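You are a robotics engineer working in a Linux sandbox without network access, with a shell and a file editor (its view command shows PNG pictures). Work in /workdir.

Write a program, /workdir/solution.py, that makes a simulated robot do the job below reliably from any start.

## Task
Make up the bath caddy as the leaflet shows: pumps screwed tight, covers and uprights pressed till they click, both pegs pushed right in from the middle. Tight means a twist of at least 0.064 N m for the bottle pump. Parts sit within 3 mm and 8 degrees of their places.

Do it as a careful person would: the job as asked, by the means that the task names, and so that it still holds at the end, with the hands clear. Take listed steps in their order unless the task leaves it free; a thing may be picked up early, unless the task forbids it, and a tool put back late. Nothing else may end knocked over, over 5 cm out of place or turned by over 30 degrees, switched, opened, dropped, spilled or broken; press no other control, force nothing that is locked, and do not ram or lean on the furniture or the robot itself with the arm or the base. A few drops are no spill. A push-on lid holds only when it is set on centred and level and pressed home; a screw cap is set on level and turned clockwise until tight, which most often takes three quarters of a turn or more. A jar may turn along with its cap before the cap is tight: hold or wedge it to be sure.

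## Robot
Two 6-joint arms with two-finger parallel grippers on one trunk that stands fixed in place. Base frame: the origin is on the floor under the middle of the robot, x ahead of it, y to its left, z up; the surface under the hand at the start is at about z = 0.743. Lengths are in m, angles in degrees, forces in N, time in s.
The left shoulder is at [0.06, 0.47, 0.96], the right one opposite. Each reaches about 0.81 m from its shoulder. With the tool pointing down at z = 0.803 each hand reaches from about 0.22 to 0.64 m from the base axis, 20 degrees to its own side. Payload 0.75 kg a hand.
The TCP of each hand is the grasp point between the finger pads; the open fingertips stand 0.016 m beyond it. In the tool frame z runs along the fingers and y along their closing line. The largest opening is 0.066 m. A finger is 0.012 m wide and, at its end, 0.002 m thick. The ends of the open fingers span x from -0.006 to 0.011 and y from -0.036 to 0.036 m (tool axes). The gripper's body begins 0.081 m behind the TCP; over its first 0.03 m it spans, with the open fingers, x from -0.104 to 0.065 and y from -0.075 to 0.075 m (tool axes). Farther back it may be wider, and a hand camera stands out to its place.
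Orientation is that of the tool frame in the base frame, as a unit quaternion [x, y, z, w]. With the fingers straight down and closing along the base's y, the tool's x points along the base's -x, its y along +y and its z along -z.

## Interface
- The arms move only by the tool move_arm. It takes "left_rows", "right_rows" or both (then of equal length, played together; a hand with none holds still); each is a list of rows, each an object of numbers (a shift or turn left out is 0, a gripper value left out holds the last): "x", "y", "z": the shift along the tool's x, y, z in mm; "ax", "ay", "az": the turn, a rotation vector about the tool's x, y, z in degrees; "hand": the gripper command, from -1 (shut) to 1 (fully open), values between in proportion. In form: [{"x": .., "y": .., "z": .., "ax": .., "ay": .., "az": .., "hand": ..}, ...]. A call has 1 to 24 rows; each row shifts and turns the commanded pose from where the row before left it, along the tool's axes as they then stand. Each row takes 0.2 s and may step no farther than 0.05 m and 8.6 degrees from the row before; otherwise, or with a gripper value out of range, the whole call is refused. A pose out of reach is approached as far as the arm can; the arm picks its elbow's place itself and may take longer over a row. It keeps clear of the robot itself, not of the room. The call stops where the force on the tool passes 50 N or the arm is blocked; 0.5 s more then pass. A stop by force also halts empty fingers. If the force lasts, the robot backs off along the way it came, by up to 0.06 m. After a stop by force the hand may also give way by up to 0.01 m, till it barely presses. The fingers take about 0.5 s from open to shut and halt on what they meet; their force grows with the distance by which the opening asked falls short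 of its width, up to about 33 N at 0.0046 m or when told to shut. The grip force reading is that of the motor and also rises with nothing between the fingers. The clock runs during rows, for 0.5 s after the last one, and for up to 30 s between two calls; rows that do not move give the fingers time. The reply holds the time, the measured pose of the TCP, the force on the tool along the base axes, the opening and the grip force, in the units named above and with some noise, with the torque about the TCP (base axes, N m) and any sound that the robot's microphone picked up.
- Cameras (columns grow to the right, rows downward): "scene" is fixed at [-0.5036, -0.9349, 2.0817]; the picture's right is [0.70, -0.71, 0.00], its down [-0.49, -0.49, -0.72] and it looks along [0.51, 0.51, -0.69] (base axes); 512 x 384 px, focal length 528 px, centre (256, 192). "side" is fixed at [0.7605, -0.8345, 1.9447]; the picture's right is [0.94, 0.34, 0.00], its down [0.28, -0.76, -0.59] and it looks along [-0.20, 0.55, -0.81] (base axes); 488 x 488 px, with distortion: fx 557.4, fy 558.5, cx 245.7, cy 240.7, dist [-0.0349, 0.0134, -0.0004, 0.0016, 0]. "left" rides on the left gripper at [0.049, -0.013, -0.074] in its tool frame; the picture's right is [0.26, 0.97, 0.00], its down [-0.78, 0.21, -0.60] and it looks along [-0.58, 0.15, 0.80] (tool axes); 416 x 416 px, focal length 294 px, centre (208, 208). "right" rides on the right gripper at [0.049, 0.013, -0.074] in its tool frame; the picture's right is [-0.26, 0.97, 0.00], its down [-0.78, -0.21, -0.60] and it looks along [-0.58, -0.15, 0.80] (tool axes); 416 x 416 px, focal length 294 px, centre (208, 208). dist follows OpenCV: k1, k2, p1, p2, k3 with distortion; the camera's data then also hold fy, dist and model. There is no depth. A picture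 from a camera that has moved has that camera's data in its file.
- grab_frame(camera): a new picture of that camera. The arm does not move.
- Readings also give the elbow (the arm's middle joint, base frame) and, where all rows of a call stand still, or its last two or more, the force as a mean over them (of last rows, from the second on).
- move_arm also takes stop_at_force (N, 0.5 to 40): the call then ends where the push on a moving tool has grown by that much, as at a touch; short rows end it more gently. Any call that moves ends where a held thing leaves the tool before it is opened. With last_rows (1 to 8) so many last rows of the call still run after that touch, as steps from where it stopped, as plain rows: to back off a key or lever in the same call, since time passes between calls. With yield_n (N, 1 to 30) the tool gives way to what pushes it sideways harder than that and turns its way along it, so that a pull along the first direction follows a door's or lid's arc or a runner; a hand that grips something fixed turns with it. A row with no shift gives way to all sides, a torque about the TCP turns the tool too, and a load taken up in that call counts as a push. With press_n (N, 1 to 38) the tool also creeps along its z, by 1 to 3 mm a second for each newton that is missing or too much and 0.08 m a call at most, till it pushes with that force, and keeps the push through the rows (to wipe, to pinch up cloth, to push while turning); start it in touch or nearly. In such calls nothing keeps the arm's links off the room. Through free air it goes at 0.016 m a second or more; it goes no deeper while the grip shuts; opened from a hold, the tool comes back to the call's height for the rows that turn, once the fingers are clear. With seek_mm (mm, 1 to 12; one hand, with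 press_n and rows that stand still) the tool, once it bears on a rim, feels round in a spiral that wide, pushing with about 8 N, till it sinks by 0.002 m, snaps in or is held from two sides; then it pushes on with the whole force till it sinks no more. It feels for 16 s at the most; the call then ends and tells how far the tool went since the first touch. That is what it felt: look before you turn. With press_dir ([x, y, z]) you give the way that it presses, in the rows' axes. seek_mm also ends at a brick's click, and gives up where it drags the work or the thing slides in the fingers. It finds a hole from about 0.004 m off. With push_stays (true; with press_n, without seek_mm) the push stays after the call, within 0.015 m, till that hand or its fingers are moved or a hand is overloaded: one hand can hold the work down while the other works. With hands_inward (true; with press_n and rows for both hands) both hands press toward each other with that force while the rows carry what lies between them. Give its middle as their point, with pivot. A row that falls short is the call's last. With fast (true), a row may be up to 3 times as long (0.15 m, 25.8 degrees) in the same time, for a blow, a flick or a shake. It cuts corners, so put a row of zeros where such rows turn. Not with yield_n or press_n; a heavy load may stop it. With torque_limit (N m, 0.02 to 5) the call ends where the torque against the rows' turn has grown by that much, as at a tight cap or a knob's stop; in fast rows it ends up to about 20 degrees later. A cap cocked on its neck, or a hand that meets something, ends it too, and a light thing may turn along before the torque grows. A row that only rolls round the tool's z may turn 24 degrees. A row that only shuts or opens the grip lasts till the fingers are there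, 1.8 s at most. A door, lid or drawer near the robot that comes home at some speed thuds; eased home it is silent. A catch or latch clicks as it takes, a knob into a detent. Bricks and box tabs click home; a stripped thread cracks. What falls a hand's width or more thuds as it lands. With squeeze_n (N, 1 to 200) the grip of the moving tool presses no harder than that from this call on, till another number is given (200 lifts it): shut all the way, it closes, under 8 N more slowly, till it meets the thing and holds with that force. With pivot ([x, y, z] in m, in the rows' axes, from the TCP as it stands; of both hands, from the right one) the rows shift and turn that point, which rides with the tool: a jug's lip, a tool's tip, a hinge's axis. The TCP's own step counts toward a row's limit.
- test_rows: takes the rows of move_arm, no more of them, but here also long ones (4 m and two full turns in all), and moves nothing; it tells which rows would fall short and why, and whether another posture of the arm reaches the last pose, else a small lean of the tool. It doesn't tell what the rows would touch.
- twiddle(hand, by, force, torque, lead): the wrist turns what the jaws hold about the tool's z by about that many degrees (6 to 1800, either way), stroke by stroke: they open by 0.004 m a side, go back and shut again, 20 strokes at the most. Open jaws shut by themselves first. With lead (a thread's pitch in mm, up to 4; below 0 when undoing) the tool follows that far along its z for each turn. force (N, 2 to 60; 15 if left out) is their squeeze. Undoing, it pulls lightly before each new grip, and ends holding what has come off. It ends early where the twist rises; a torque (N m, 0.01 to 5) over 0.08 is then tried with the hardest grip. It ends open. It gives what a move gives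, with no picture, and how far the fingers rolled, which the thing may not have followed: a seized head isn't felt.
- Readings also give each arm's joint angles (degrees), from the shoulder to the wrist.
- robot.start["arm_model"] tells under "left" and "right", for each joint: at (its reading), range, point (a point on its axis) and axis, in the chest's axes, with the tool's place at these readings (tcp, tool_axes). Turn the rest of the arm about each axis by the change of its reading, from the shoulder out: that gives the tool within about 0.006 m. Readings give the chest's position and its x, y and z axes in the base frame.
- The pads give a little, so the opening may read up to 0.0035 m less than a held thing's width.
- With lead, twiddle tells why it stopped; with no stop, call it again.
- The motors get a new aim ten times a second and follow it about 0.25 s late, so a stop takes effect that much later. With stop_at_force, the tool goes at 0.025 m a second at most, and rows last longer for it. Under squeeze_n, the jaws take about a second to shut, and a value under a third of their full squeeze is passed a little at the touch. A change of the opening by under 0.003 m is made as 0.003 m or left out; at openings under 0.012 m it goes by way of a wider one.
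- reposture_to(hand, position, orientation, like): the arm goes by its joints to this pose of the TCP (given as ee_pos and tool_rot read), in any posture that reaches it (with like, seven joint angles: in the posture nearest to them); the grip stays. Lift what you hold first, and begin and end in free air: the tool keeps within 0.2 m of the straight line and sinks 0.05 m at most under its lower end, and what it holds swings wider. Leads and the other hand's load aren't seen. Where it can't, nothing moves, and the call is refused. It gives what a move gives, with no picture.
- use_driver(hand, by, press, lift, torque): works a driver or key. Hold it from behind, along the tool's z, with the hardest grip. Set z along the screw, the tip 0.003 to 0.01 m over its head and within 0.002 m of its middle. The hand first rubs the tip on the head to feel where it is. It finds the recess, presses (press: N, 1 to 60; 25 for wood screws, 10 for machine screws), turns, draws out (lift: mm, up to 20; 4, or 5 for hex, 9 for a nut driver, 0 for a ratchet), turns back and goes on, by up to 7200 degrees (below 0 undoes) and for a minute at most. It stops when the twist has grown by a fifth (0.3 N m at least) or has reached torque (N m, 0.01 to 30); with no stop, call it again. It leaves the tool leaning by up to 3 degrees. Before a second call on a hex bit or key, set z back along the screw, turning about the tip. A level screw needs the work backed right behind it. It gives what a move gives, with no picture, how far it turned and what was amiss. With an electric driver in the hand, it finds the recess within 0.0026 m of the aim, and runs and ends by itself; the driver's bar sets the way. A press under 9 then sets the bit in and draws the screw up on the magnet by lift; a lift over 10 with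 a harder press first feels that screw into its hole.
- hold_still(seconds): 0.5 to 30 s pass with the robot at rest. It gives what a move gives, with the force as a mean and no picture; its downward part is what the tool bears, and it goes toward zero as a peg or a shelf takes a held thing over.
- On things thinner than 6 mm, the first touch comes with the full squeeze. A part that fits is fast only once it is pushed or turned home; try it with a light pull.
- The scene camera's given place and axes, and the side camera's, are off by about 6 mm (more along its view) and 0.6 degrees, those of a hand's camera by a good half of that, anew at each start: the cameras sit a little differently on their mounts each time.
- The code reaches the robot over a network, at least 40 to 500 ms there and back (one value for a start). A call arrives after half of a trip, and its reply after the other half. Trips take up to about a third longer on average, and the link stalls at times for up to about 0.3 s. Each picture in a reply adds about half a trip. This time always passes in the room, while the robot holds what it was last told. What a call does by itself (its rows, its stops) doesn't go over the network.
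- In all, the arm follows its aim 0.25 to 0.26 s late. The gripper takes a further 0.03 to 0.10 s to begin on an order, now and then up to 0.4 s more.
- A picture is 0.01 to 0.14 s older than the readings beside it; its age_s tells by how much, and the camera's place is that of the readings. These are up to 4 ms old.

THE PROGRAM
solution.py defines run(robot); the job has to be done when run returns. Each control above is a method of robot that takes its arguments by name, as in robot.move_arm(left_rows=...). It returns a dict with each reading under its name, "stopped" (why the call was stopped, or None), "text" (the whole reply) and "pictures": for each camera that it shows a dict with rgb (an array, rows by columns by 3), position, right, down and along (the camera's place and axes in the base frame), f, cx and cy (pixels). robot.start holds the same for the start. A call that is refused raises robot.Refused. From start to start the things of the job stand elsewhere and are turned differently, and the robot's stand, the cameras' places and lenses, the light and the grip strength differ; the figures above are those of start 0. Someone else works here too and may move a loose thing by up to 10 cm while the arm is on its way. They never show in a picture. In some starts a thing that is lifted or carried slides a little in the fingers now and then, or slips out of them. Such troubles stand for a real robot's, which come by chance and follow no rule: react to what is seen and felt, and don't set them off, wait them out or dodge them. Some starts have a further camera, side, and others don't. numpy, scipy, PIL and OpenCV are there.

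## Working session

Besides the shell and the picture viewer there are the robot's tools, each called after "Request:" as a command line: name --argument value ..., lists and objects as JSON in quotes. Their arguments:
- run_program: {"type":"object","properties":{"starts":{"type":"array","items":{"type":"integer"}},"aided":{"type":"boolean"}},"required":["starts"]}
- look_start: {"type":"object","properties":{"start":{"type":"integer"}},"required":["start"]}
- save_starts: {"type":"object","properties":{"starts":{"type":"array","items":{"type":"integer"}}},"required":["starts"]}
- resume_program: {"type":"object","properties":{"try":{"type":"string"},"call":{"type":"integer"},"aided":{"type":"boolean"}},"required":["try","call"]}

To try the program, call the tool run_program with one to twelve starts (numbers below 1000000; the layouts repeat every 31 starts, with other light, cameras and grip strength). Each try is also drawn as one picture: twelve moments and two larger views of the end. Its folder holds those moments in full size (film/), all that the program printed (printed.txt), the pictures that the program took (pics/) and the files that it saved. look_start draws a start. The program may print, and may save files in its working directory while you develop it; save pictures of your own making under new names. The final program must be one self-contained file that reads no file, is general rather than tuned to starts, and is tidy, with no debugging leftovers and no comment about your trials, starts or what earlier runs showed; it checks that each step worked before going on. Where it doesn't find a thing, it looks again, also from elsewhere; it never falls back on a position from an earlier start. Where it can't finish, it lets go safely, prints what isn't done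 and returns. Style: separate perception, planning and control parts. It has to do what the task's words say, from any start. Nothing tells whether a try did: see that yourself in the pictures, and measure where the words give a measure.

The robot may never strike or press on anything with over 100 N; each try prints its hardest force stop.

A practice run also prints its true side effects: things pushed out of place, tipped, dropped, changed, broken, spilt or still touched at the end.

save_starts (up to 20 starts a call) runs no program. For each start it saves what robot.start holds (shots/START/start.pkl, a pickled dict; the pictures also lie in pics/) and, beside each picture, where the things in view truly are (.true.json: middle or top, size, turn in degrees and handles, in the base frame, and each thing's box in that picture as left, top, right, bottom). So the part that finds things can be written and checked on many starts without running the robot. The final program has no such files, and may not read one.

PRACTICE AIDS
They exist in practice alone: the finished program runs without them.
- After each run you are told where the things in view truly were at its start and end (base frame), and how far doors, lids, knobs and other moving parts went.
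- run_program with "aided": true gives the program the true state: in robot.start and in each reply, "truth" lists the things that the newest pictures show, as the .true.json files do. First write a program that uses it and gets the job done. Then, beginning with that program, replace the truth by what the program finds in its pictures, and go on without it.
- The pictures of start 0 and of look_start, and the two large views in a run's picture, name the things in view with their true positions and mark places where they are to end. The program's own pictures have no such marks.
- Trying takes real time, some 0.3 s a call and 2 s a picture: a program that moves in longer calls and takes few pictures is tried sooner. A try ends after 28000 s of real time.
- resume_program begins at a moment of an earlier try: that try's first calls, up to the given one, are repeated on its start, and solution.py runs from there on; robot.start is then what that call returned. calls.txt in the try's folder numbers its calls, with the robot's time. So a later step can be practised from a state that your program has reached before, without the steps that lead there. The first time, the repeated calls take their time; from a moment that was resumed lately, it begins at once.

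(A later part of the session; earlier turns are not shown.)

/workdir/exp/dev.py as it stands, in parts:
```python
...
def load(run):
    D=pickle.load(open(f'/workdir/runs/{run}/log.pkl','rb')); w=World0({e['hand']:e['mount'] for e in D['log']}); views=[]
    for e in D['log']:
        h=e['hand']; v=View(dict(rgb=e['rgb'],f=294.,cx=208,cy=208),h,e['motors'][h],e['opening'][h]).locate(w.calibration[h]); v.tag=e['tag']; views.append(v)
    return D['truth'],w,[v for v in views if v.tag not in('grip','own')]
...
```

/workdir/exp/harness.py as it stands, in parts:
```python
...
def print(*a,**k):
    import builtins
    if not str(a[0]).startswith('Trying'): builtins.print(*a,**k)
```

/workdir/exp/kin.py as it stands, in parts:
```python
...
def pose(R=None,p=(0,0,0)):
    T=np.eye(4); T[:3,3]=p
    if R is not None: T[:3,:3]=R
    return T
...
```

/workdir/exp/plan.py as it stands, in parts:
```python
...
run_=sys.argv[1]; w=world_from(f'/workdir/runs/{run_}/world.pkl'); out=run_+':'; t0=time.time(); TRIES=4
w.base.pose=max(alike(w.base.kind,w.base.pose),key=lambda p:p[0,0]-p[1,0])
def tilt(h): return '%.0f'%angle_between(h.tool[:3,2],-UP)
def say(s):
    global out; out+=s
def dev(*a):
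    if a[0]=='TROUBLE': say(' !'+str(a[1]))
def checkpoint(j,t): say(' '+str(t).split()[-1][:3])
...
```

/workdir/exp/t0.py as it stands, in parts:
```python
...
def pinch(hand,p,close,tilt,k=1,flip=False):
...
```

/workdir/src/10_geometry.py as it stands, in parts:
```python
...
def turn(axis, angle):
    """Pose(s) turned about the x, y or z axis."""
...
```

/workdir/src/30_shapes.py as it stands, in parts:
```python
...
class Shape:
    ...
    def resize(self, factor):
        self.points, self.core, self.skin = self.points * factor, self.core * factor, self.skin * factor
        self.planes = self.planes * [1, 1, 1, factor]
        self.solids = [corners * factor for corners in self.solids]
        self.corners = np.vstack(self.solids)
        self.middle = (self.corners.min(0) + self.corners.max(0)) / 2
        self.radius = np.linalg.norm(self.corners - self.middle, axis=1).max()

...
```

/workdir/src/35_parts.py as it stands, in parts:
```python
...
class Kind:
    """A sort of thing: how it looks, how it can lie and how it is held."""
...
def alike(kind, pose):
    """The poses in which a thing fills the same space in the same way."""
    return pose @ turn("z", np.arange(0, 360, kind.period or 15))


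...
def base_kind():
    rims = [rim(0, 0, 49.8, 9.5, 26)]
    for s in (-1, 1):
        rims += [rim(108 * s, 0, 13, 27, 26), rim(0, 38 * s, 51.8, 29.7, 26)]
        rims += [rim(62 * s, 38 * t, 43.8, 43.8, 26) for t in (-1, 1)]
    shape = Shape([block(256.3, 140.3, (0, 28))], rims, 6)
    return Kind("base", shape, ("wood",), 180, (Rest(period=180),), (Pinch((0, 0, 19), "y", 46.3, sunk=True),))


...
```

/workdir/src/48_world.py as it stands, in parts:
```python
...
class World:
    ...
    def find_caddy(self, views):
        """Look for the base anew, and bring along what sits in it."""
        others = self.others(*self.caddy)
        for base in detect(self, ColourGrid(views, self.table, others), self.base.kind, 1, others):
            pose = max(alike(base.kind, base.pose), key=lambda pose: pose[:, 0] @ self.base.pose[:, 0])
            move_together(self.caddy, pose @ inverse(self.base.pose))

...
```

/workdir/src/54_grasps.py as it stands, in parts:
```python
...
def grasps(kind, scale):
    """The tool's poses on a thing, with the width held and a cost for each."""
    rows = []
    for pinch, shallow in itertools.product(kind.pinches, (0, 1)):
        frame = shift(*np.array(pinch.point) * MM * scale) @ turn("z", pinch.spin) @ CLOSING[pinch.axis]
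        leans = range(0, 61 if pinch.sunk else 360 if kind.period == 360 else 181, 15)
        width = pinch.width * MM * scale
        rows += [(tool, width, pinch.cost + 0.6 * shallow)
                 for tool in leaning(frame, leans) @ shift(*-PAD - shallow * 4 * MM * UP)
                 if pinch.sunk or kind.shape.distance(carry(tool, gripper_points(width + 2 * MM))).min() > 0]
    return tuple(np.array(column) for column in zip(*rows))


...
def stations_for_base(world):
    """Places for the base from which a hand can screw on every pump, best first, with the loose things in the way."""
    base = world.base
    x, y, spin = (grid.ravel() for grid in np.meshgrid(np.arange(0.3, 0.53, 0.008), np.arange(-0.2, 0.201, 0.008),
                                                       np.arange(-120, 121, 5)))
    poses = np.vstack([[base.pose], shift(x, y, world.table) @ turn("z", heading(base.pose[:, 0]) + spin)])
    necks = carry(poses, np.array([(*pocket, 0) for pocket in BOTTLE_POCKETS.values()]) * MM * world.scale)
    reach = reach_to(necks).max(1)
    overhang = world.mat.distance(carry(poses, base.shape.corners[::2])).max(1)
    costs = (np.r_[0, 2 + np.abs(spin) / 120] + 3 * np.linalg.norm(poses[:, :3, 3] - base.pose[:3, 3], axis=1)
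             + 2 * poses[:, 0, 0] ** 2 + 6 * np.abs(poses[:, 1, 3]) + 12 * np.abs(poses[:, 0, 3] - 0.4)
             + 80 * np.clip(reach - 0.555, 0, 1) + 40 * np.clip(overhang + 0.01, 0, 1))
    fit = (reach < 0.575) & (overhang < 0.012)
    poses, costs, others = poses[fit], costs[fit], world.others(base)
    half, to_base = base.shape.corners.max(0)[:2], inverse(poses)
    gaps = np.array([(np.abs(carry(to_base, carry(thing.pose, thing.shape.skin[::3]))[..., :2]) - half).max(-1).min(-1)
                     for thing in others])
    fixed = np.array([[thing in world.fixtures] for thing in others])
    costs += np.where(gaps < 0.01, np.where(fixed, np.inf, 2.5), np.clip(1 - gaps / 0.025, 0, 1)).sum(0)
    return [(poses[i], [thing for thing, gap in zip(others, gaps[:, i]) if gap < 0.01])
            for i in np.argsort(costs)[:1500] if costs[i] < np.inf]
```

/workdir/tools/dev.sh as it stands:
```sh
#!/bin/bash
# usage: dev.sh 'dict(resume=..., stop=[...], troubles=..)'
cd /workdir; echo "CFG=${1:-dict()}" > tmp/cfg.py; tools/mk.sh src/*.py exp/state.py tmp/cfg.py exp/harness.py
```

Request:
resume_program --try "025_start0" --call 703

```text
start 0: the program ran to its end; ended at 1867 s after 213 calls; force stops 0; side effects: none; picture: runs/027_start0/film.png
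truly, at the start (base frame, m): caddy base middle [0.416, -0.022, 0.758], turned -1.0 degrees; blue refill bottle middle [0.529, 0.121, 0.789], turned 22.0 degrees; pink refill bottle middle [0.634, 0.449, 0.789], turned 38.0 degrees; green refill bottle middle [0.523, 0.343, 0.789], turned -38.0 degrees; yellow refill bottle middle [0.566, 0.236, 0.789], turned 127.0 degrees; orange wrapped soap middle [0.685, -0.436, 0.774], turned 140.0 degrees; black wrapped soap middle [0.407, -0.526, 0.774], turned 5.0 degrees; wooden bath token middle [0.594, -0.382, 0.783], turned -86.0 degrees; caddy handle middle [0.356, -0.286, 0.75], turned -84.0 degrees; locking peg middle [0.525, -0.429, 0.752], turned 65.0 degrees; locking peg middle [0.5, -0.319, 0.752], turned 123.0 degrees; bottle pump middle [0.524, 0.458, 0.757], turned -26.0 degrees; clear pump cover middle [0.393, 0.147, 0.77], turned -110.0 degrees; bottle pump middle [0.416, 0.298, 0.757], turned -171.0 degrees; clear pump cover middle [0.311, 0.194, 0.763], turned 74.0 degrees; bottle pump middle [0.454, 0.224, 0.8], turned -86.0 degrees
truly, at the end (base frame, m): caddy base middle [0.396, -0.04, 0.758], turned 114.0 degrees; blue refill bottle middle [0.407, 0.034, 0.795], turned 24.0 degrees; pink refill bottle middle [0.458, -0.084, 0.795], turned -66.0 degrees; green refill bottle middle [0.334, 0.003, 0.795], turned -66.0 degrees; yellow refill bottle middle [0.386, -0.115, 0.795], turned 24.0 degrees; orange wrapped soap middle [0.432, -0.024, 0.781], turned 113.0 degrees; black wrapped soap middle [0.36, -0.056, 0.781], turned -66.0 degrees; wooden bath token middle [0.396, -0.04, 0.786], turned 114.0 degrees; caddy handle middle [0.396, -0.04, 0.908], turned 114.0 degrees; locking peg middle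 [0.438, -0.138, 0.923], turned -66.0 degrees; locking peg middle [0.354, 0.057, 0.923], turned 114.0 degrees; bottle pump middle [0.407, 0.034, 0.816], turned 127.0 degrees; clear pump cover middle [0.407, 0.034, 0.846], turned 1.0 degrees; bottle pump middle [0.386, -0.115, 0.816], turned 162.0 degrees; clear pump cover middle [0.458, -0.084, 0.846], turned 72.0 degrees; bottle pump middle [0.458, -0.084, 0.816], turned 84.0 degrees
done 20 of 20; troubles 0 cpu 13
```

```bash
cd /workdir && cut -c1-150 runs/027_start0/log.txt | sed -n 3,150p
```

```text
705 1466s ===== front right cover cpu 3 real 297
705 1466s MOVE cover left 8 final cost 1.10 3.02 at [309.8 429.8 761.8] tilt 30.0 q [-35 16 149 69 32 -150]
708 1472s sight cover 0.89 [1 0.1]
709 1475s down [0.1 -0.4 0.1 0.1 0.1 -0] op 63.3 63.4
710 1478s shut [0.9 -1.1 -0.4 -0 0.1 -0.1] op 38.9 39.4
712 1480s load 0.83 [-0.3 0.1 0.2 0.1 0.1 0.2] op 38.9
716 1490s caddy 0.74 [1.1 -0.6 -0.3 0.1 0.1 0]
716 1490s host [0.1 0.1 -0]
716 1490s load 0.77 [0.1 0 -0.3 -0.1 0.6 -0.1] op 38.9
720 1497s over [0.2 0.2 0.5 0.1 -0.1 -0]
721 1499s gate 44.4 [0 0.4 36.6 -0.3 -0.2 0.1]
723 1502s over [-0.2 0.7 -0.4 -0 0 0.1]
724 1504s gate 22.7 [-0.4 -0.1 14.4 -0.3 0.1 0.2]
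725 1506s bottom [0.5 0.2 0.5 -0.2 -0.3 0.2]
729 1512s caddy 0.76 [0.2 -0.1 -0 0.1 -0.1 0.2]
729 1512s host [-0.3 1.2 -0]
729 1512s inspect 0.91 [1 0.3] [-0.7 -0.1 -0.6]
735 1525s caddy 0.85 [-0.5 0.6 -0.2 0 -0 0.1]
735 1525s host [0.1 -0.3 0]
739 1534s    >> heard: snap
739 1534s press 10 [1.3 0.2 -0.4 0.1 -0.2 -0.1] [3.5 3.4 13.8]
743 1538s caddy 0.87 [-0 0.2 -0.4 -0.1 0.1 -0.1]
743 1538s host [0.1 0 -0]
743 1538s inspect 0.88 [0.5 0.3] [0.5 -0.3 -0.1]
743 1538s ===== left upright cpu 5 real 348
743 1538s MOVE upright right 63 via cost 1.95 11.5 at [559.2 -176.2 750] tilt 15.0 q [32 46 79 -5 41 15]
745 1544s sight upright 0.91 [0.7 0]
746 1547s down [0.3 0.2 0.6 -0.1 -0.1 0.1] op 50.1 50.1
747 1549s shut [0.4 0.5 0.8 -0.1 -0.1 0] op 33.9 35.1
749 1551s load 0.87 [-0 0 0 -0.3 -0.2 0] op 33.9
751 1556s load 0.91 [0 -0.1 0.1 0.1 -0 0] op 33.9
752 1558s put [1.1 1.6 0.6 0.2 -0.1 -0]
756 1564s MOVE upright right 168 final cost 2.68 4.50 at [458.8 -379.8 750] tilt 45.0 q [-13 45 95 43 70 -141]
759 1572s sight upright 0.90 [1.3 0.1]
760 1575s down [-0.6 1.4 -0.6 -0 -0 0.3] op 50.1 50.1
761 1577s shut [-0.3 1.4 -0.6 -0 -0 0.2] op 33.9 35.1
763 1579s load 0.93 [-0.3 0 -0.2 0.5 0 0.3] op 33.9
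767 1588s caddy 0.71 [-0.1 -0.2 0.4 -0 -0.2 0.1]
767 1588s load 0.90 [-0 -0.1 0.2 -0.1 0.1 0.2] op 33.9
769 1592s over [-0.5 -0.1 0.4 -0 0.1 0.2]
770 1594s gate 21.7 [0 0 12.2 0.1 -0.2 0.2]
771 1596s bottom [-0.4 1 -0.1 0.3 -0 0.1]
776 1602s caddy 0.71 [-0.6 0.1 -0.3 0.1 0.1 -0.1]
776 1602s inspect 0.94 [0.1 0.4] [-0.1 -0.2 -0]
780 1612s caddy 0.86 [0.5 0 0.2 -0 -0.1 0]
783 1619s    >> heard: snap
783 1619s press 10 [0.1 -1.1 1.7 -0.6 -0 -0] [-2.9 3.5 12.2]
787 1623s caddy 0.84 [0.1 0.1 -0.1 -0 -0 -0]
787 1623s inspect 0.83 [0.6 0.4] [0.1 -0 0.6]
787 1623s ===== right upright cpu 7 real 407
787 1623s MOVE upright right 64 via cost 2.23 10.9 at [721.2 -256.2 750] tilt 30.0 q [21 61 54 -14 38 -154]
792 1637s sight upright 0.91 [0.4 0.1]
793 1639s down [-0.3 -1.4 -0.1 -0.2 0 -0.1] op 50.1 50.1
794 1641s shut [0.4 -0.9 -0.3 -0 0.1 -0.3] op 33.9 35.1
796 1643s load 0.90 [-0 -0 0.3 0.4 0.9 -0.4] op 33.9
800 1651s load 0.85 [0.4 0.1 0.2 0.1 -0.5 -0] op 33.9
801 1654s put [0.5 -1.9 1.4 -0.1 0.2 -0.2]
804 1658s MOVE upright right 135 final cost 1.16 3.49 at [451.9 -558.8 750] tilt 15.0 q [-23 26 119 27 30 -83]
806 1661s sight upright 0.90 [1.1 0.2]
808 1665s down [-1.2 -0.7 -1.8 -0.1 0.2 -0.2] op 58.8 59.1
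811 1671s shut [-1.5 -0.8 -1.9 0.1 0.2 -0.2] op 33.9 35.1
813 1673s load 0.89 [0.1 0.1 -0.6 0.4 -0 0.3] op 33.9
815 1679s caddy 0.90 [0.3 -0.7 0.2 0.1 0 -0.1]
815 1679s load 0.84 [-0.3 -0.1 0.4 -0.1 -0.1 -0] op 33.9
817 1682s over [0.1 0.7 0.4 0.2 0 -0.1]
818 1684s gate 21.7 [-0.2 -0.1 12.9 0.1 -0.2 0.2]
819 1686s bottom [-0.4 1.3 0.3 0.4 0.2 -0.2]
823 1690s caddy 0.87 [-0.3 -0 0.1 -0 0.1 0.1]
823 1690s inspect 0.84 [0.5 0.3] [-0.1 0.3 -0.2]
826 1696s caddy 0.85 [-0.1 0.8 -0 0 0.1 -0.2]
829 1703s    >> heard: snap
829 1703s press 10 [0.1 0.4 1.2 0.4 -0.2 0] [-2.9 -3.6 13.9]
832 1706s caddy 0.91 [0.2 0.1 -0.8 -0.1 -0.1 0]
832 1706s inspect 0.93 [0.5 0.7] [0.1 0.2 0.5]
832 1706s ===== handle cpu 10 real 463
832 1706s MOVE handle right 12 final cost 0.68 1.39 at [362.7 -284.9 747.9] tilt 0.00 q [32 26 119 -0 35 -65]
836 1715s sight handle 0.91 [0.8 0]
837 1718s down [-0.8 0.3 -0.4 -0.1 0 0] op 63.6 63.2
838 1719s shut [-1 0.3 -0.7 -0.1 0.1 0.1] op 38.1 39.2
840 1722s load 0.91 [0.3 0.1 -0.4 -0.1 0 -0] op 38.1
843 1730s caddy 0.76 [-0.2 0 0.7 -0.1 -0.2 0.1]
843 1730s host [0 0 0]
843 1730s host [0 0 0]
843 1730s load 0.91 [-0.6 -0.1 0.3 -0 0 0.1] op 38.1
848 1737s over [0.2 -0.6 -1.4 -0.1 0.1 -0.1]
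849 1739s gate 30.9 [-0.1 -0.3 21.7 -0 0.1 -0]
850 1742s bottom [0.3 -0.1 0.5 -0 -0.1 0]
855 1747s caddy 0.75 [0.5 -0.5 -0.1 -0.2 0.1 -0]
855 1747s host [-0 0 -0]
855 1747s host [0 0 0]
855 1747s inspect 0.87 [0.2 0.7] [-0.1 -0.1 -0]
855 1747s ===== left peg cpu 11 real 493
855 1747s MOVE peg right 95 final cost 0.75 1.89 at [507.6 -316.9 750.2] tilt 15.0 q [11 45 81 16 61 59]
857 1752s sight peg 0.94 [0.6 0.6]
858 1754s down [2.2 2 2.1 0.2 -0.4 0.2] op 38.1 38.4
861 1759s shut [0.8 1.2 0.9 0.3 -0 -0.4] op 13.2 14.4
864 1762s load 0.91 [0.4 -0.1 0.4 0.7 0.4 -0.2] op 13.2
866 1767s caddy 0.82 [-0.7 0.4 -0.1 0.1 0.1 0.1]
866 1767s host [-0.4 -0.2 0]
866 1767s load 0.86 [-0 -0 0.1 0.6 -3.2 -0.3] op 13.2
869 1772s over [-0.1 -0.3 -1.3 -0.2 0.1 -0.1]
870 1774s landed [-0.4 0.1 2 0 0.1 0.1]
871 1778s slid 0.98 [-12.3 28.7 -0 -0.4 0.1 -0]
876 1783s caddy 0.88 [0.3 0.3 0.4 -0.1 -0 0]
876 1783s host [-0.2 -0 0]
876 1783s inspect 0.92 [0.6 0.9] [0.5 -0.1 0.3]
880 1793s caddy 0.80 [-0.6 -0.1 0.6 0.1 0 -0.1]
880 1793s host [-0.1 -0.1 -0]
882 1802s squeezed [0.8 -0.2 0.3 -0.1 -0.2 0] -0.56
885 1806s caddy 0.79 [0.3 -0.1 -0.2 0.1 0.2 -0]
885 1806s host [-0.1 0.1 -0]
885 1806s inspect 0.85 [0.4 1.3] [-0.3 -0.2 0.4]
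885 1806s ===== right peg cpu 12 real 540
885 1806s MOVE peg right 48 final cost 0.67 1.46 at [533.7 -426.6 750.2] tilt 0.00 q [4 39 90 -0 51 -61]
890 1816s sight peg 0.93 [1 0.6]
891 1819s down [1 1.5 1.3 0.2 -0.3 -0.2] op 38.1 38.4
893 1822s shut [0.4 -0 -0 0.1 -0 -0.2] op 13.4 14.4
895 1824s load 0.87 [-0.5 -0.1 1 0 -1.7 -0.4] op 13.4
899 1832s caddy 0.80 [0.1 -0.1 -0.8 0.1 -0.1 0.1]
899 1832s host [-0 -0.1 0]
899 1832s load 0.90 [-0.2 -0 0.2 0.1 0.5 0.2] op 13.4
900 1835s over [0.5 0.3 -0.1 0 0.1 -0.1]
901 1836s landed [0.9 0.6 2.7 0.2 -0.1 0]
902 1840s slid 0.99 [12.8 -29 0.1 0.3 -0.2 0.3]
907 1846s caddy 0.88 [0.6 -0.2 0.2 -0.1 -0.2 -0]
907 1846s host [-0 0 -0]
907 1846s inspect 0.77 [0.9 0.9] [-0.2 -0.7 0.3]
909 1850s caddy 0.89 [-1.1 -0.3 0.4 0.1 0.2 -0]
909 1850s host [-0 -0 0]
911 1859s squeezed [0.1 -0 -1.5 0 0 -0.1] -0.26
914 1862s caddy 0.78 [0.6 0.4 -0.4 0 -0.1 -0.1]
914 1862s host [0.1 -0 -0]
914 1862s inspect 0.88 [0.8 1] [-0.1 -0.6 0.3]
914 1862s ===== end cpu 13 real 586
```

```bash
cd /workdir && ls runs/027_start0/film tmp | head -80; python3 -c "
from PIL import Image
print(Image.open('runs/027_start0/film.png').size)"
```

```text
runs/027_start0/film:
00_1064s.png
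01_1122s.png
02_1182s.png
03_1245s.png
04_1311s.png
05_1382s.png
06_1455s.png
07_1532s.png
08_1615s.png
09_1701s.png
10_1793s.png
11_1867s.png

tmp:
a.png
a.txt
b.png
b.txt
basefit.pkl
c.png
cfg.py
m.png
m1.png
m_scene0.png
m_scene1.png
m_scene2.png
m_side0.png
m_side1.png
m_side2.png
o_0.png
o_1.png
o_10.png
o_2.png
o_3.png
o_4.png
o_5.png
o_6.png
o_7.png
o_8.png
o_9.png
things0.pkl
x.py
(1280, 1000)
```

View /workdir/runs/027_start0/film.png

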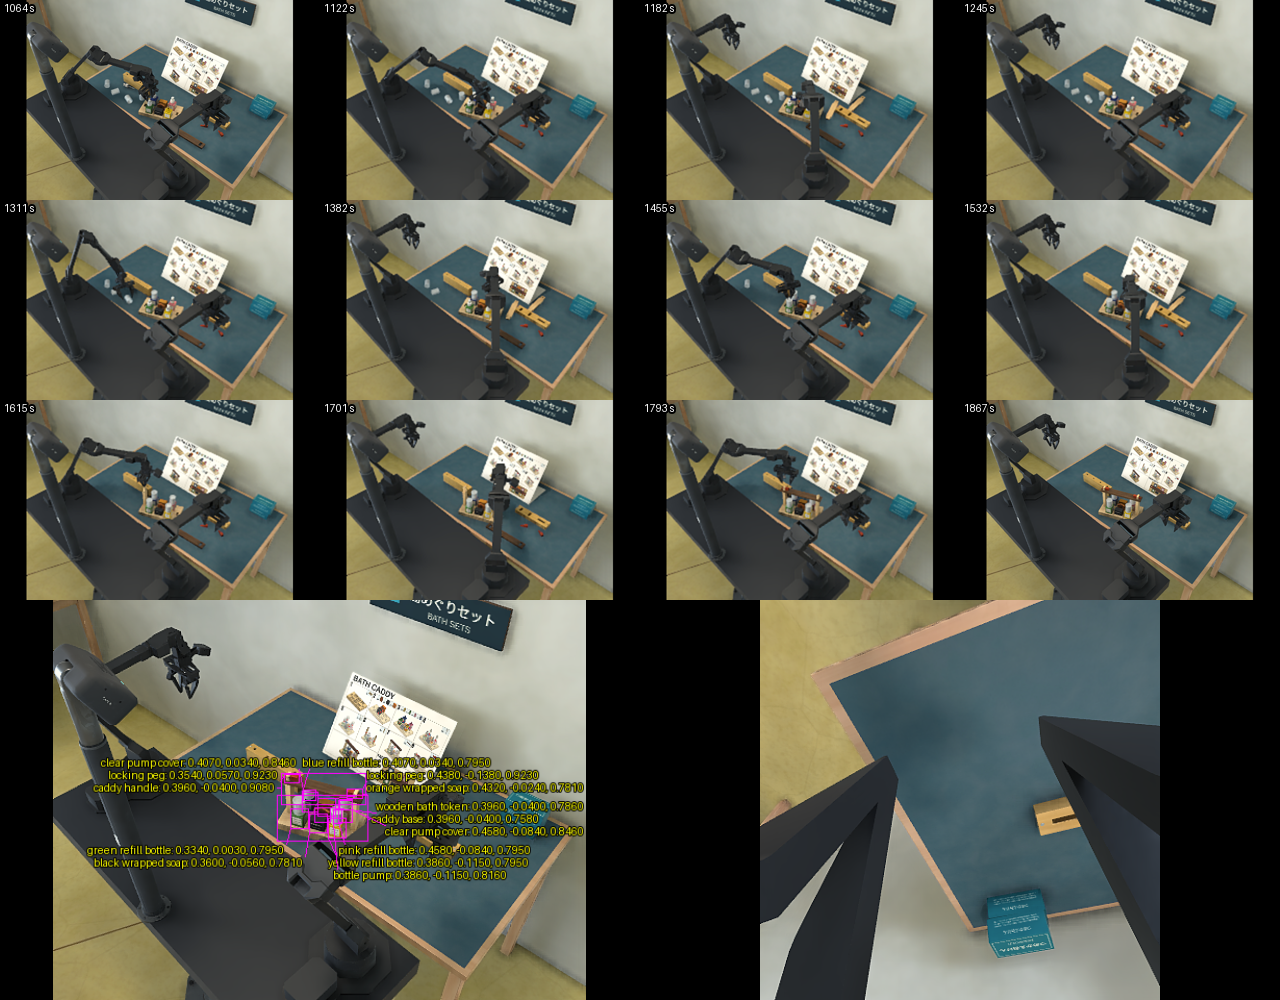

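```bash
cd /workdir && ls pics old | head -30; ls -la tmp/a.png tmp/b.png tmp/c.png tmp/m1.png; ls runs/002_start1 runs/004_start0 runs/004_start0/pics runs/002_start1/pics| head -70 | tr '\n' ' '
```

```text
old:
00_header.py
10_geometry.py
20_kinematics.py
30_shapes.py
src_ctx3

pics:
-rw-r--r-- 1 agent agent  786795 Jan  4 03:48 tmp/a.png
-rw-r--r-- 1 agent agent  237686 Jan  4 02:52 tmp/b.png
-rw-r--r-- 1 agent agent 2134155 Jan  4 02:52 tmp/c.png
-rw-r--r-- 1 agent agent 2734241 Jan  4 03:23 tmp/m1.png
runs/002_start1: pics  runs/002_start1/pics: 000_left.json 000_left.png 000_right.json 000_right.png 000_scene.json 000_scene.png 000_side.json 000_side.png  runs/004_start0: calls.txt film film.png pics printed.txt solution.py  runs/004_start0/pics: 000_left.json 000_left.png 000_right.json 000_right.png 000_scene.json 000_scene.png 000_side.json 000_side.png 007_left.json 007_left.png 012_left.json 012_left.png 
```

```bash
cd /workdir && python3 -c "
import cv2,numpy as np
ims=[cv2.resize(cv2.imread(f'runs/004_start0/pics/{n}_left.png'),None,fx=2.2,fy=2.2,interpolation=cv2.INTER_CUBIC) for n in ('007','012')]
cv2.imwrite('tmp/m.png',np.hstack(ims))"
```

```text
(no output)
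```

View /workdir/tmp/m.png

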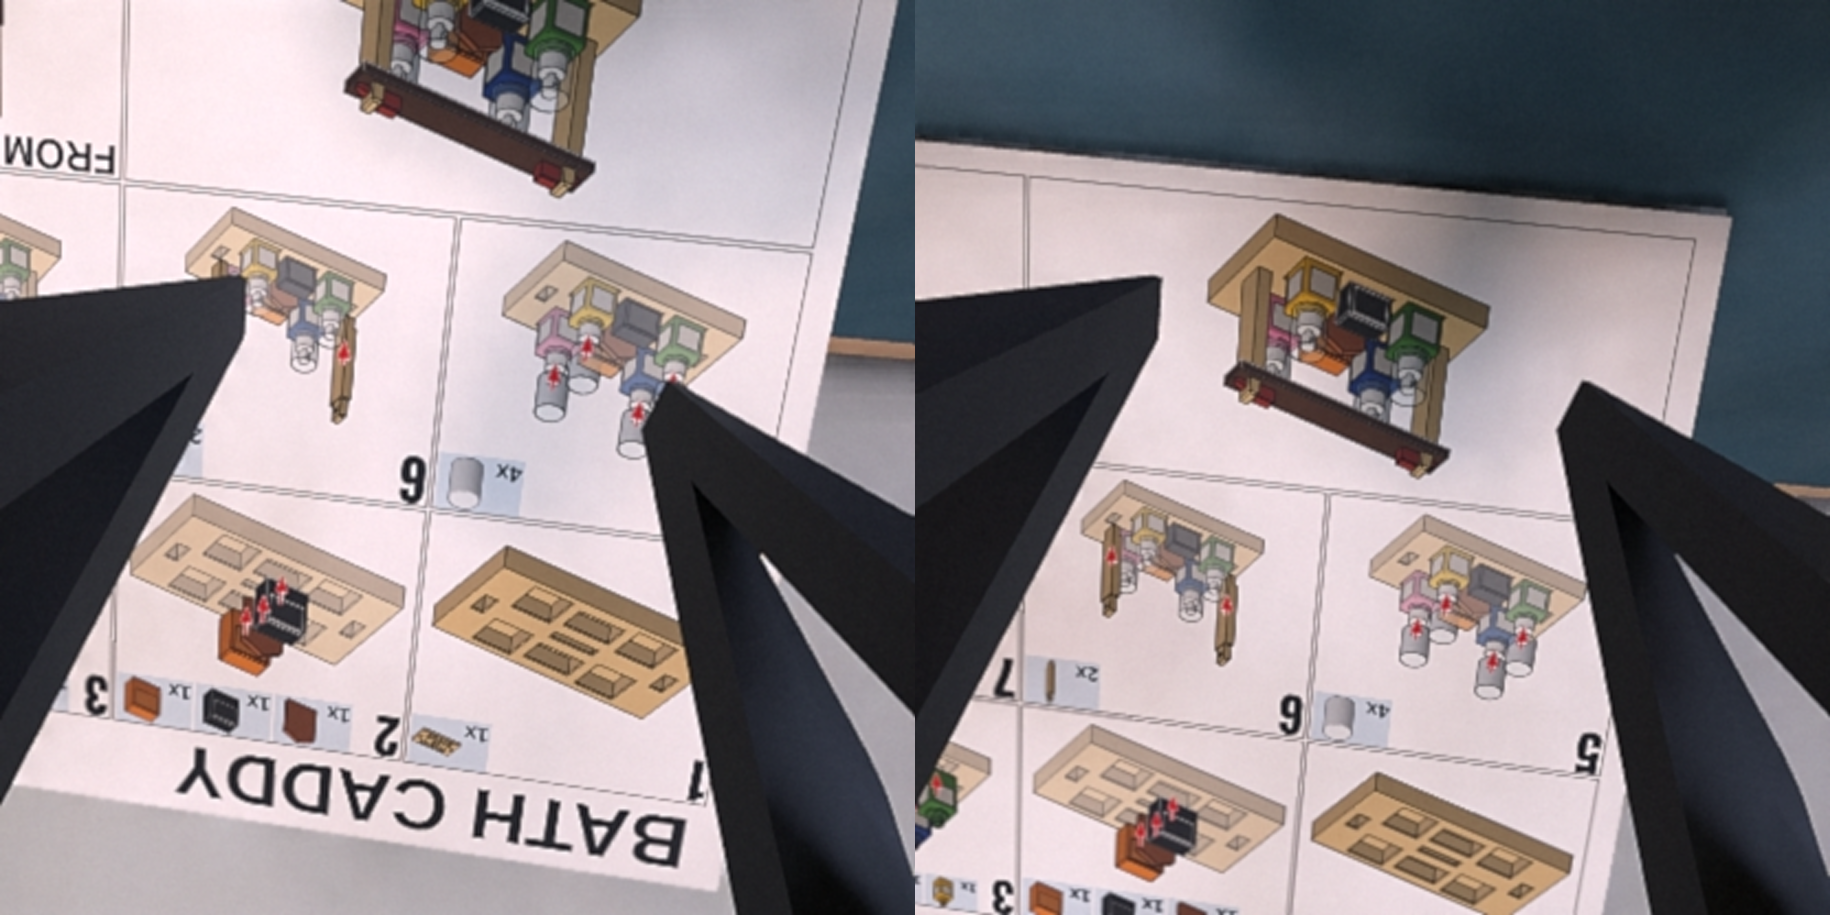

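```bash
cd /workdir && export OMP_NUM_THREADS=1 && python3 - <<'E'
import json,glob
s=''
for i in range(31):
    T=json.load(open(glob.glob(f'shots/{i}/pics/*scene.true.json')[0])); T=T if isinstance(T,list) else T['things']
    b=[t for t in T if t['name']=='caddy base'][0]
    if i==0: print(b)
    s+=f"{i}:({b['centre'][0]:.2f},{b['centre'][1]:.2f},{b.get('turn',b.get('yaw')):.0f}) "
print(s)
E
for i in 0 1 2 3 4 5 6 7 8 9 10; do echo 011_start$i; done | xargs -P2 -n1 python3 exp/plan.py
```

```text
{'name': 'caddy base', 'centre': [0.416, -0.022, 0.758], 'size': [0.264, 0.144, 0.029], 'yaw': -1.0, 'tilt': 0, 'foot_top_z': [0.743, 0.772], 'box': [216, 178, 269, 241]}
0:(0.42,-0.02,-1) 1:(0.43,0.00,-4) 2:(0.46,-0.02,-89) 3:(0.47,-0.00,-92) 4:(0.52,-0.03,-96) 5:(0.47,-0.07,17) 6:(0.58,-0.08,-88) 7:(0.45,0.00,-85) 8:(0.50,0.07,-89) 9:(0.42,0.01,-17) 10:(0.51,0.03,6) 11:(0.47,-0.01,-95) 12:(0.44,0.02,-20) 13:(0.42,-0.14,-2) 14:(0.47,0.05,-88) 15:(0.48,-0.08,89) 16:(0.42,-0.04,93) 17:(0.54,0.03,-90) 18:(0.43,0.11,-3) 19:(0.34,-0.08,-99) 20:(0.53,-0.14,-171) 21:(0.52,0.06,7) 22:(0.40,0.02,5) 23:(0.49,0.05,159) 24:(0.41,0.05,-177) 25:(0.44,0.10,-88) 26:(0.50,-0.03,-58) 27:(0.51,0.01,-9) 28:(0.48,-0.00,-96) 29:(0.52,-0.07,-84) 30:(0.53,-0.02,-88) 
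011_start1: sur [base]L15 tok:R1 soa:R0 soa:R15 bot:L15 bot:L15 bot:L45 bot:L15 pum:L22 pum:L30 pum:L1 pum:L34(4/7) cov:L30 cov:L30 cov:L30 cov:L45 upr:R30 upr:R15(3/12):R30 han:R0 peg:R15 peg:R0 t16
011_start0: sur [base]R15 tok:R27 soa:R0 soa:R30 bot:L0 bot:L30 bot:L0 bot:L30 pum:L4:L31 pum:L30 pum:L0 pum:L29(6/12):L46 cov:L0 cov:L30 cov:L15 cov:L30 upr:R15(3/12):R45 upr:R30(2/11):R30 han:R0 peg:R15 peg:R0 t19
011_start2: sur [handle]R0 [base]R15 tok:R45 soa:R0 soa:R0 bot:L45 bot:R45 bot:L30 bot:L45 pum:L36 pum:L60(2/12):R34 pum:L18 pum:L12(3/8):L46 cov:L15 cov:L0:R15 cov:L0 cov:L15 upr:R15/10 upr:R15(4/14):R0 han:R0 peg:R0/10 peg:R0 t19
011_start3: sur [base]R15 tok:R1 soa:R15 soa:R0 bot:L45(4/7) bot:L0:R15 bot:L30 bot:L30:R30 pum:L31 pum:L75(4/13):R34/110 pum:L15(3/9):L31 pum:L16(6/15):L31 cov:L30 cov:L0:R30 cov:L45 cov:L30 upr:R15/10 upr:R15(7/11) han:R15 peg:R0/10 peg:R30 t18
011_start5: sur [base]R0 tok:R2 soa:R0 soa:R0 bot:L30 bot:L60(5/11) bot:L30 bot:L30(1/8):R30 pum:L15 pum:R60 pum:L15(4/12):L46 pum:L44(6/22):R31 cov:L15 cov:L0(0/6):L30 cov:L15 cov:L45:R30 upr:R30 upr:R30 han:R0 peg:R0 peg:R30 t19
011_start4: sur [peg]R0 [base]R30 tok:R0 soa:R45 soa:R0 bot:L0:R15 bot:R0 bot:L15:R0 bot:L15:R0 pum:R60 pum:L45(2/9):R31 pum:L45 pum:L30(5/11):R31 cov:R30 cov:R47 cov:L15 cov:L0:R30 upr:R60/10 upr:R16(11/13) han:R15 peg:R0/10 peg:R31(5/7) t22
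011_start7: sur [base]L15 tok:R14 soa:R0 soa:R15 bot:L0 bot:L30 bot:L30 bot:L45 pum:L15:L46 pum:L8(1/6):L46 pum:L1 pum:L30 cov:L0 cov:L45 cov:L30 cov:L45 upr:R60(6/7) upr STUCK(0.61,-0.13,0.75) han:R15 peg:R30 peg:R0 t16
011_start6: sur !there is no room for the base within reach !there is no room for the base within reach !there is no room for the base within reach !there is no room for the base within reach !there is no room for the base within reach !there is no room for the base within reach !there is no room for the base within reach !there is no room for the base within reach !there is no room for the base within reach !there is no room for the base within reach !there is no room for the base within reach !there is no room for the base within reach tok:R30 soa STUCK(0.72,-0.12,0.77) soa:R45 bot:R60(3/6) bot:L0(0/6):R30 bot:L60(6/10) bot:L15:R15 pum:L1(0/6):L46 !the hand does not get there !the hand does not get there !the hand does not get there pum:L60(3/10):R16 !the hand does not get there !the hand does not get there !the hand does not get there pum:L13(5/12):L31 !the hand does not get there !the hand does not get there !the hand does not get there pum:L16(9/19):R31 !the hand does not get there !the hand does not get there !the hand does not get there pum !the hand does not get there !the hand does not get there !the hand does not get there !the hand does not get there pum !the hand does not get there !the hand does not get there !the hand does not get there !the hand does not get there pum !the hand does not get there !the hand does not get there !the hand does not get there !the hand does not get there pum !the hand does not get there !the hand does not get there !the hand does not get there !the hand does not get there t18
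011_start9: sur [base]L15 tok:R1 soa:R0 soa:R0 bot:L0 bot:L30 bot:L0 bot:L30 pum:L31 pum:L30 pum:L1 pum:L29(5/15):L46 cov:L0 cov:L47 cov:L15 cov:L45 upr:R15 upr:R30(3/12):R15 han:R0 peg:R30 peg:R0 t17
011_start8: sur [black soap]R0 [base]L15 tok:R15 soa:R0 soa:R36(8/9) bot:L0 bot:L61(8/13) bot:L15 bot:L45 pum:L21 pum:L29(0/6):L31 pum:L30 pum:L15 cov:L21 cov:L45 cov:L0 cov:L30 upr:R15(2/12):R15 upr STUCK(0.66,-0.19,0.74) han:R0 peg:R0(0/6):R30 peg:R0 t19
011_start10: sur [base]L30 tok:R28 soa:R15 soa:R31(5/6) bot:L0 bot:L0 bot:L15 bot:L0 pum:L35 pum:L0 pum:L3(1/7):L46 pum:L3 cov:L30 cov:L0 cov:L47 cov:L45 upr:R15 upr:R45 han:R15 peg:R0 peg:R30 t20
```

```bash
cd /workdir && python3 -c "
import cv2,numpy as np
ims=[cv2.imread(f'tmp/o_{n}.png') for n in (6,7,8,4)]
print(ims[0].shape)
cv2.imwrite('tmp/m.png',np.vstack([np.hstack(ims[:2]),np.hstack(ims[2:])]))"
```

```text
(480, 933, 3)
```

View /workdir/tmp/m.png

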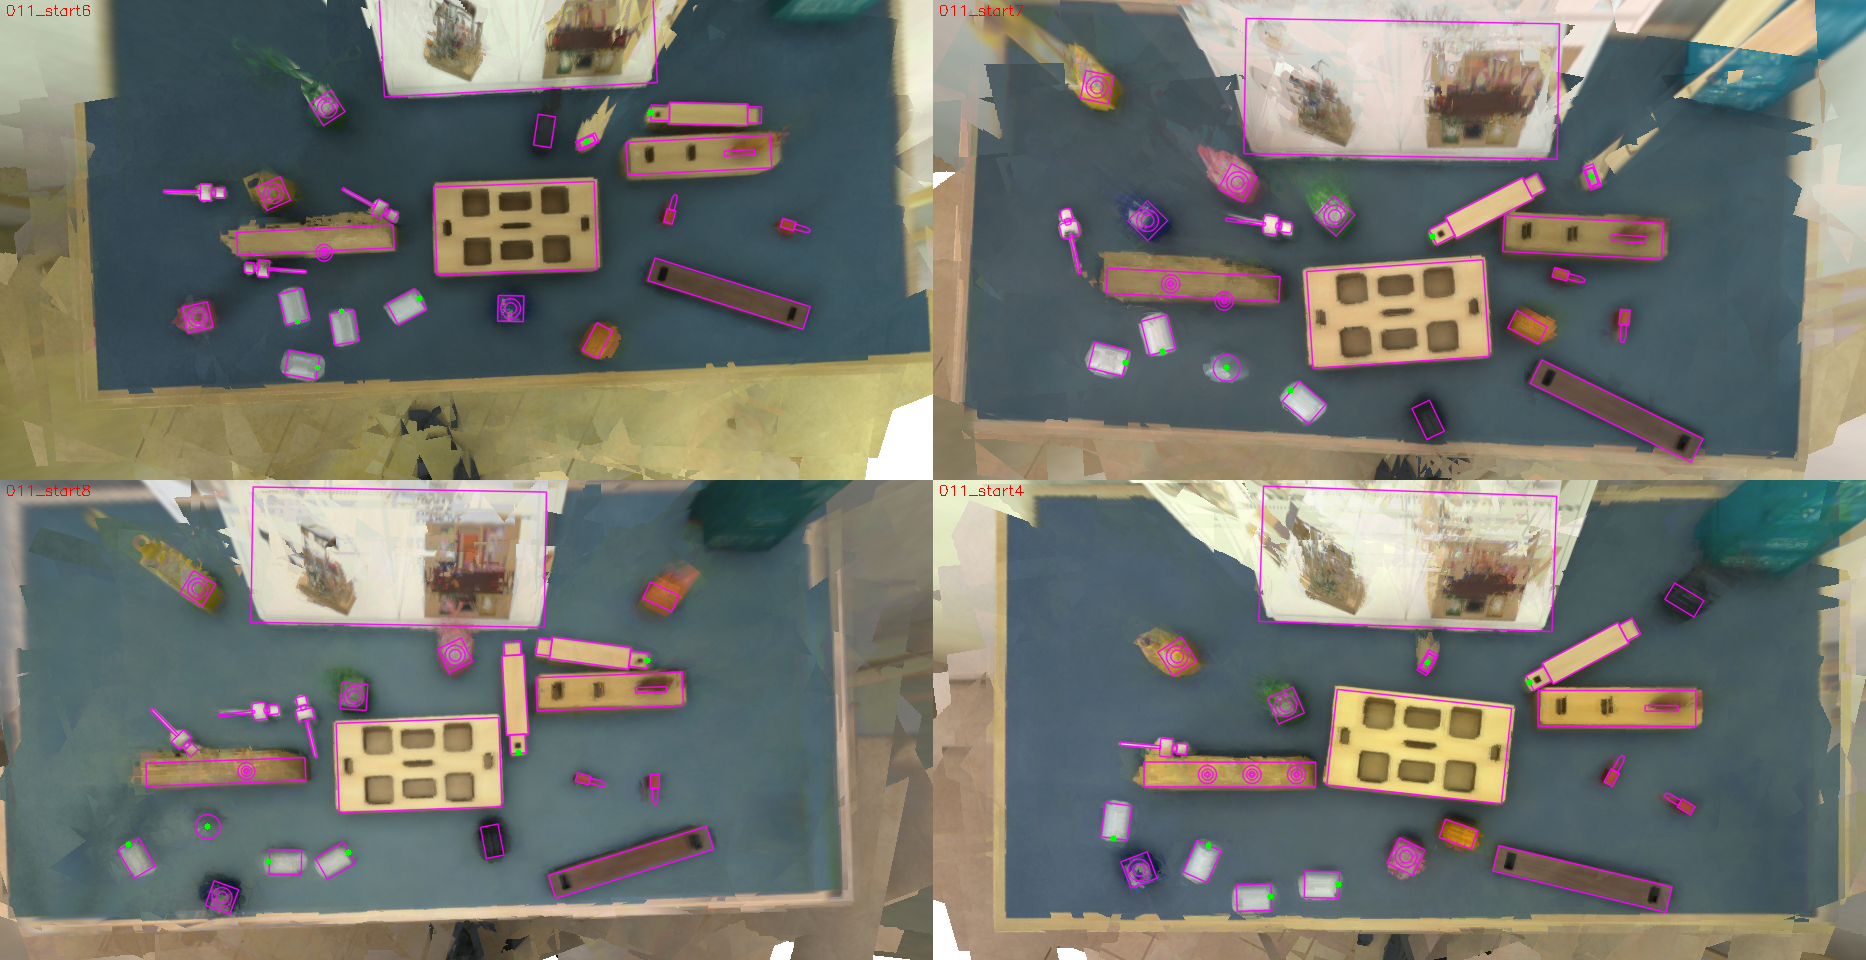

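```bash
cd /workdir && export OMP_NUM_THREADS=1 && tools/ed <<'E'
rep('src/35_parts.py','return Kind("base", shape, ("wood",), 180,','return Kind("base", shape, ("wood",), 360,')
rep('src/54_grasps.py','leans = range(0, 61 if pinch.sunk else 360 if kind.period == 360 else 181, 15)','leans = range(-60, 61, 15) if pinch.sunk else range(0, 360 if kind.period == 360 else 181, 15)',
'(reach < 0.575) & (overhang < 0.012)','(reach < 0.587) & (overhang < 0.025)')
rep('src/48_world.py','max(alike(base.kind, base.pose), key=lambda pose: pose[:, 0] @','max(base.pose @ turn("z", [0, 180]), key=lambda pose: pose[:, 0] @')
rep('src/90_task.py','max(alike(base.kind, base.pose), key','max(base.pose @ turn("z", [0, 180]), key')
rep('exp/plan.py','max(alike(w.base.kind,w.base.pose),','max(w.base.pose@turn("z",[0,180]),',"if a[0]=='TROUBLE': say(' !'+str(a[1]))","if a[0]=='TROUBLE' and not out.endswith(str(a[1])): say(' !'+str(a[1]))")
E
python3 exp/plan.py 011_start6; tools/dev.sh 'dict(troubles=12)'
```

```text
011_start6: sur !there is no room for the base within reach tok:R30 soa STUCK(0.72,-0.12,0.77) soa:R45 bot:R60(3/6) bot:L0(0/6):R30 bot:L60(6/10) bot:L15:R15 pum:L1(0/6):L46 !the hand does not get there pum:L60(3/10):R16 !the hand does not get there pum:L13(5/12):L31 !the hand does not get there pum:L16(9/19):R31 !the hand does not get there pum !the hand does not get there pum !the hand does not get there pum !the hand does not get there pum !the hand does not get there t24
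```

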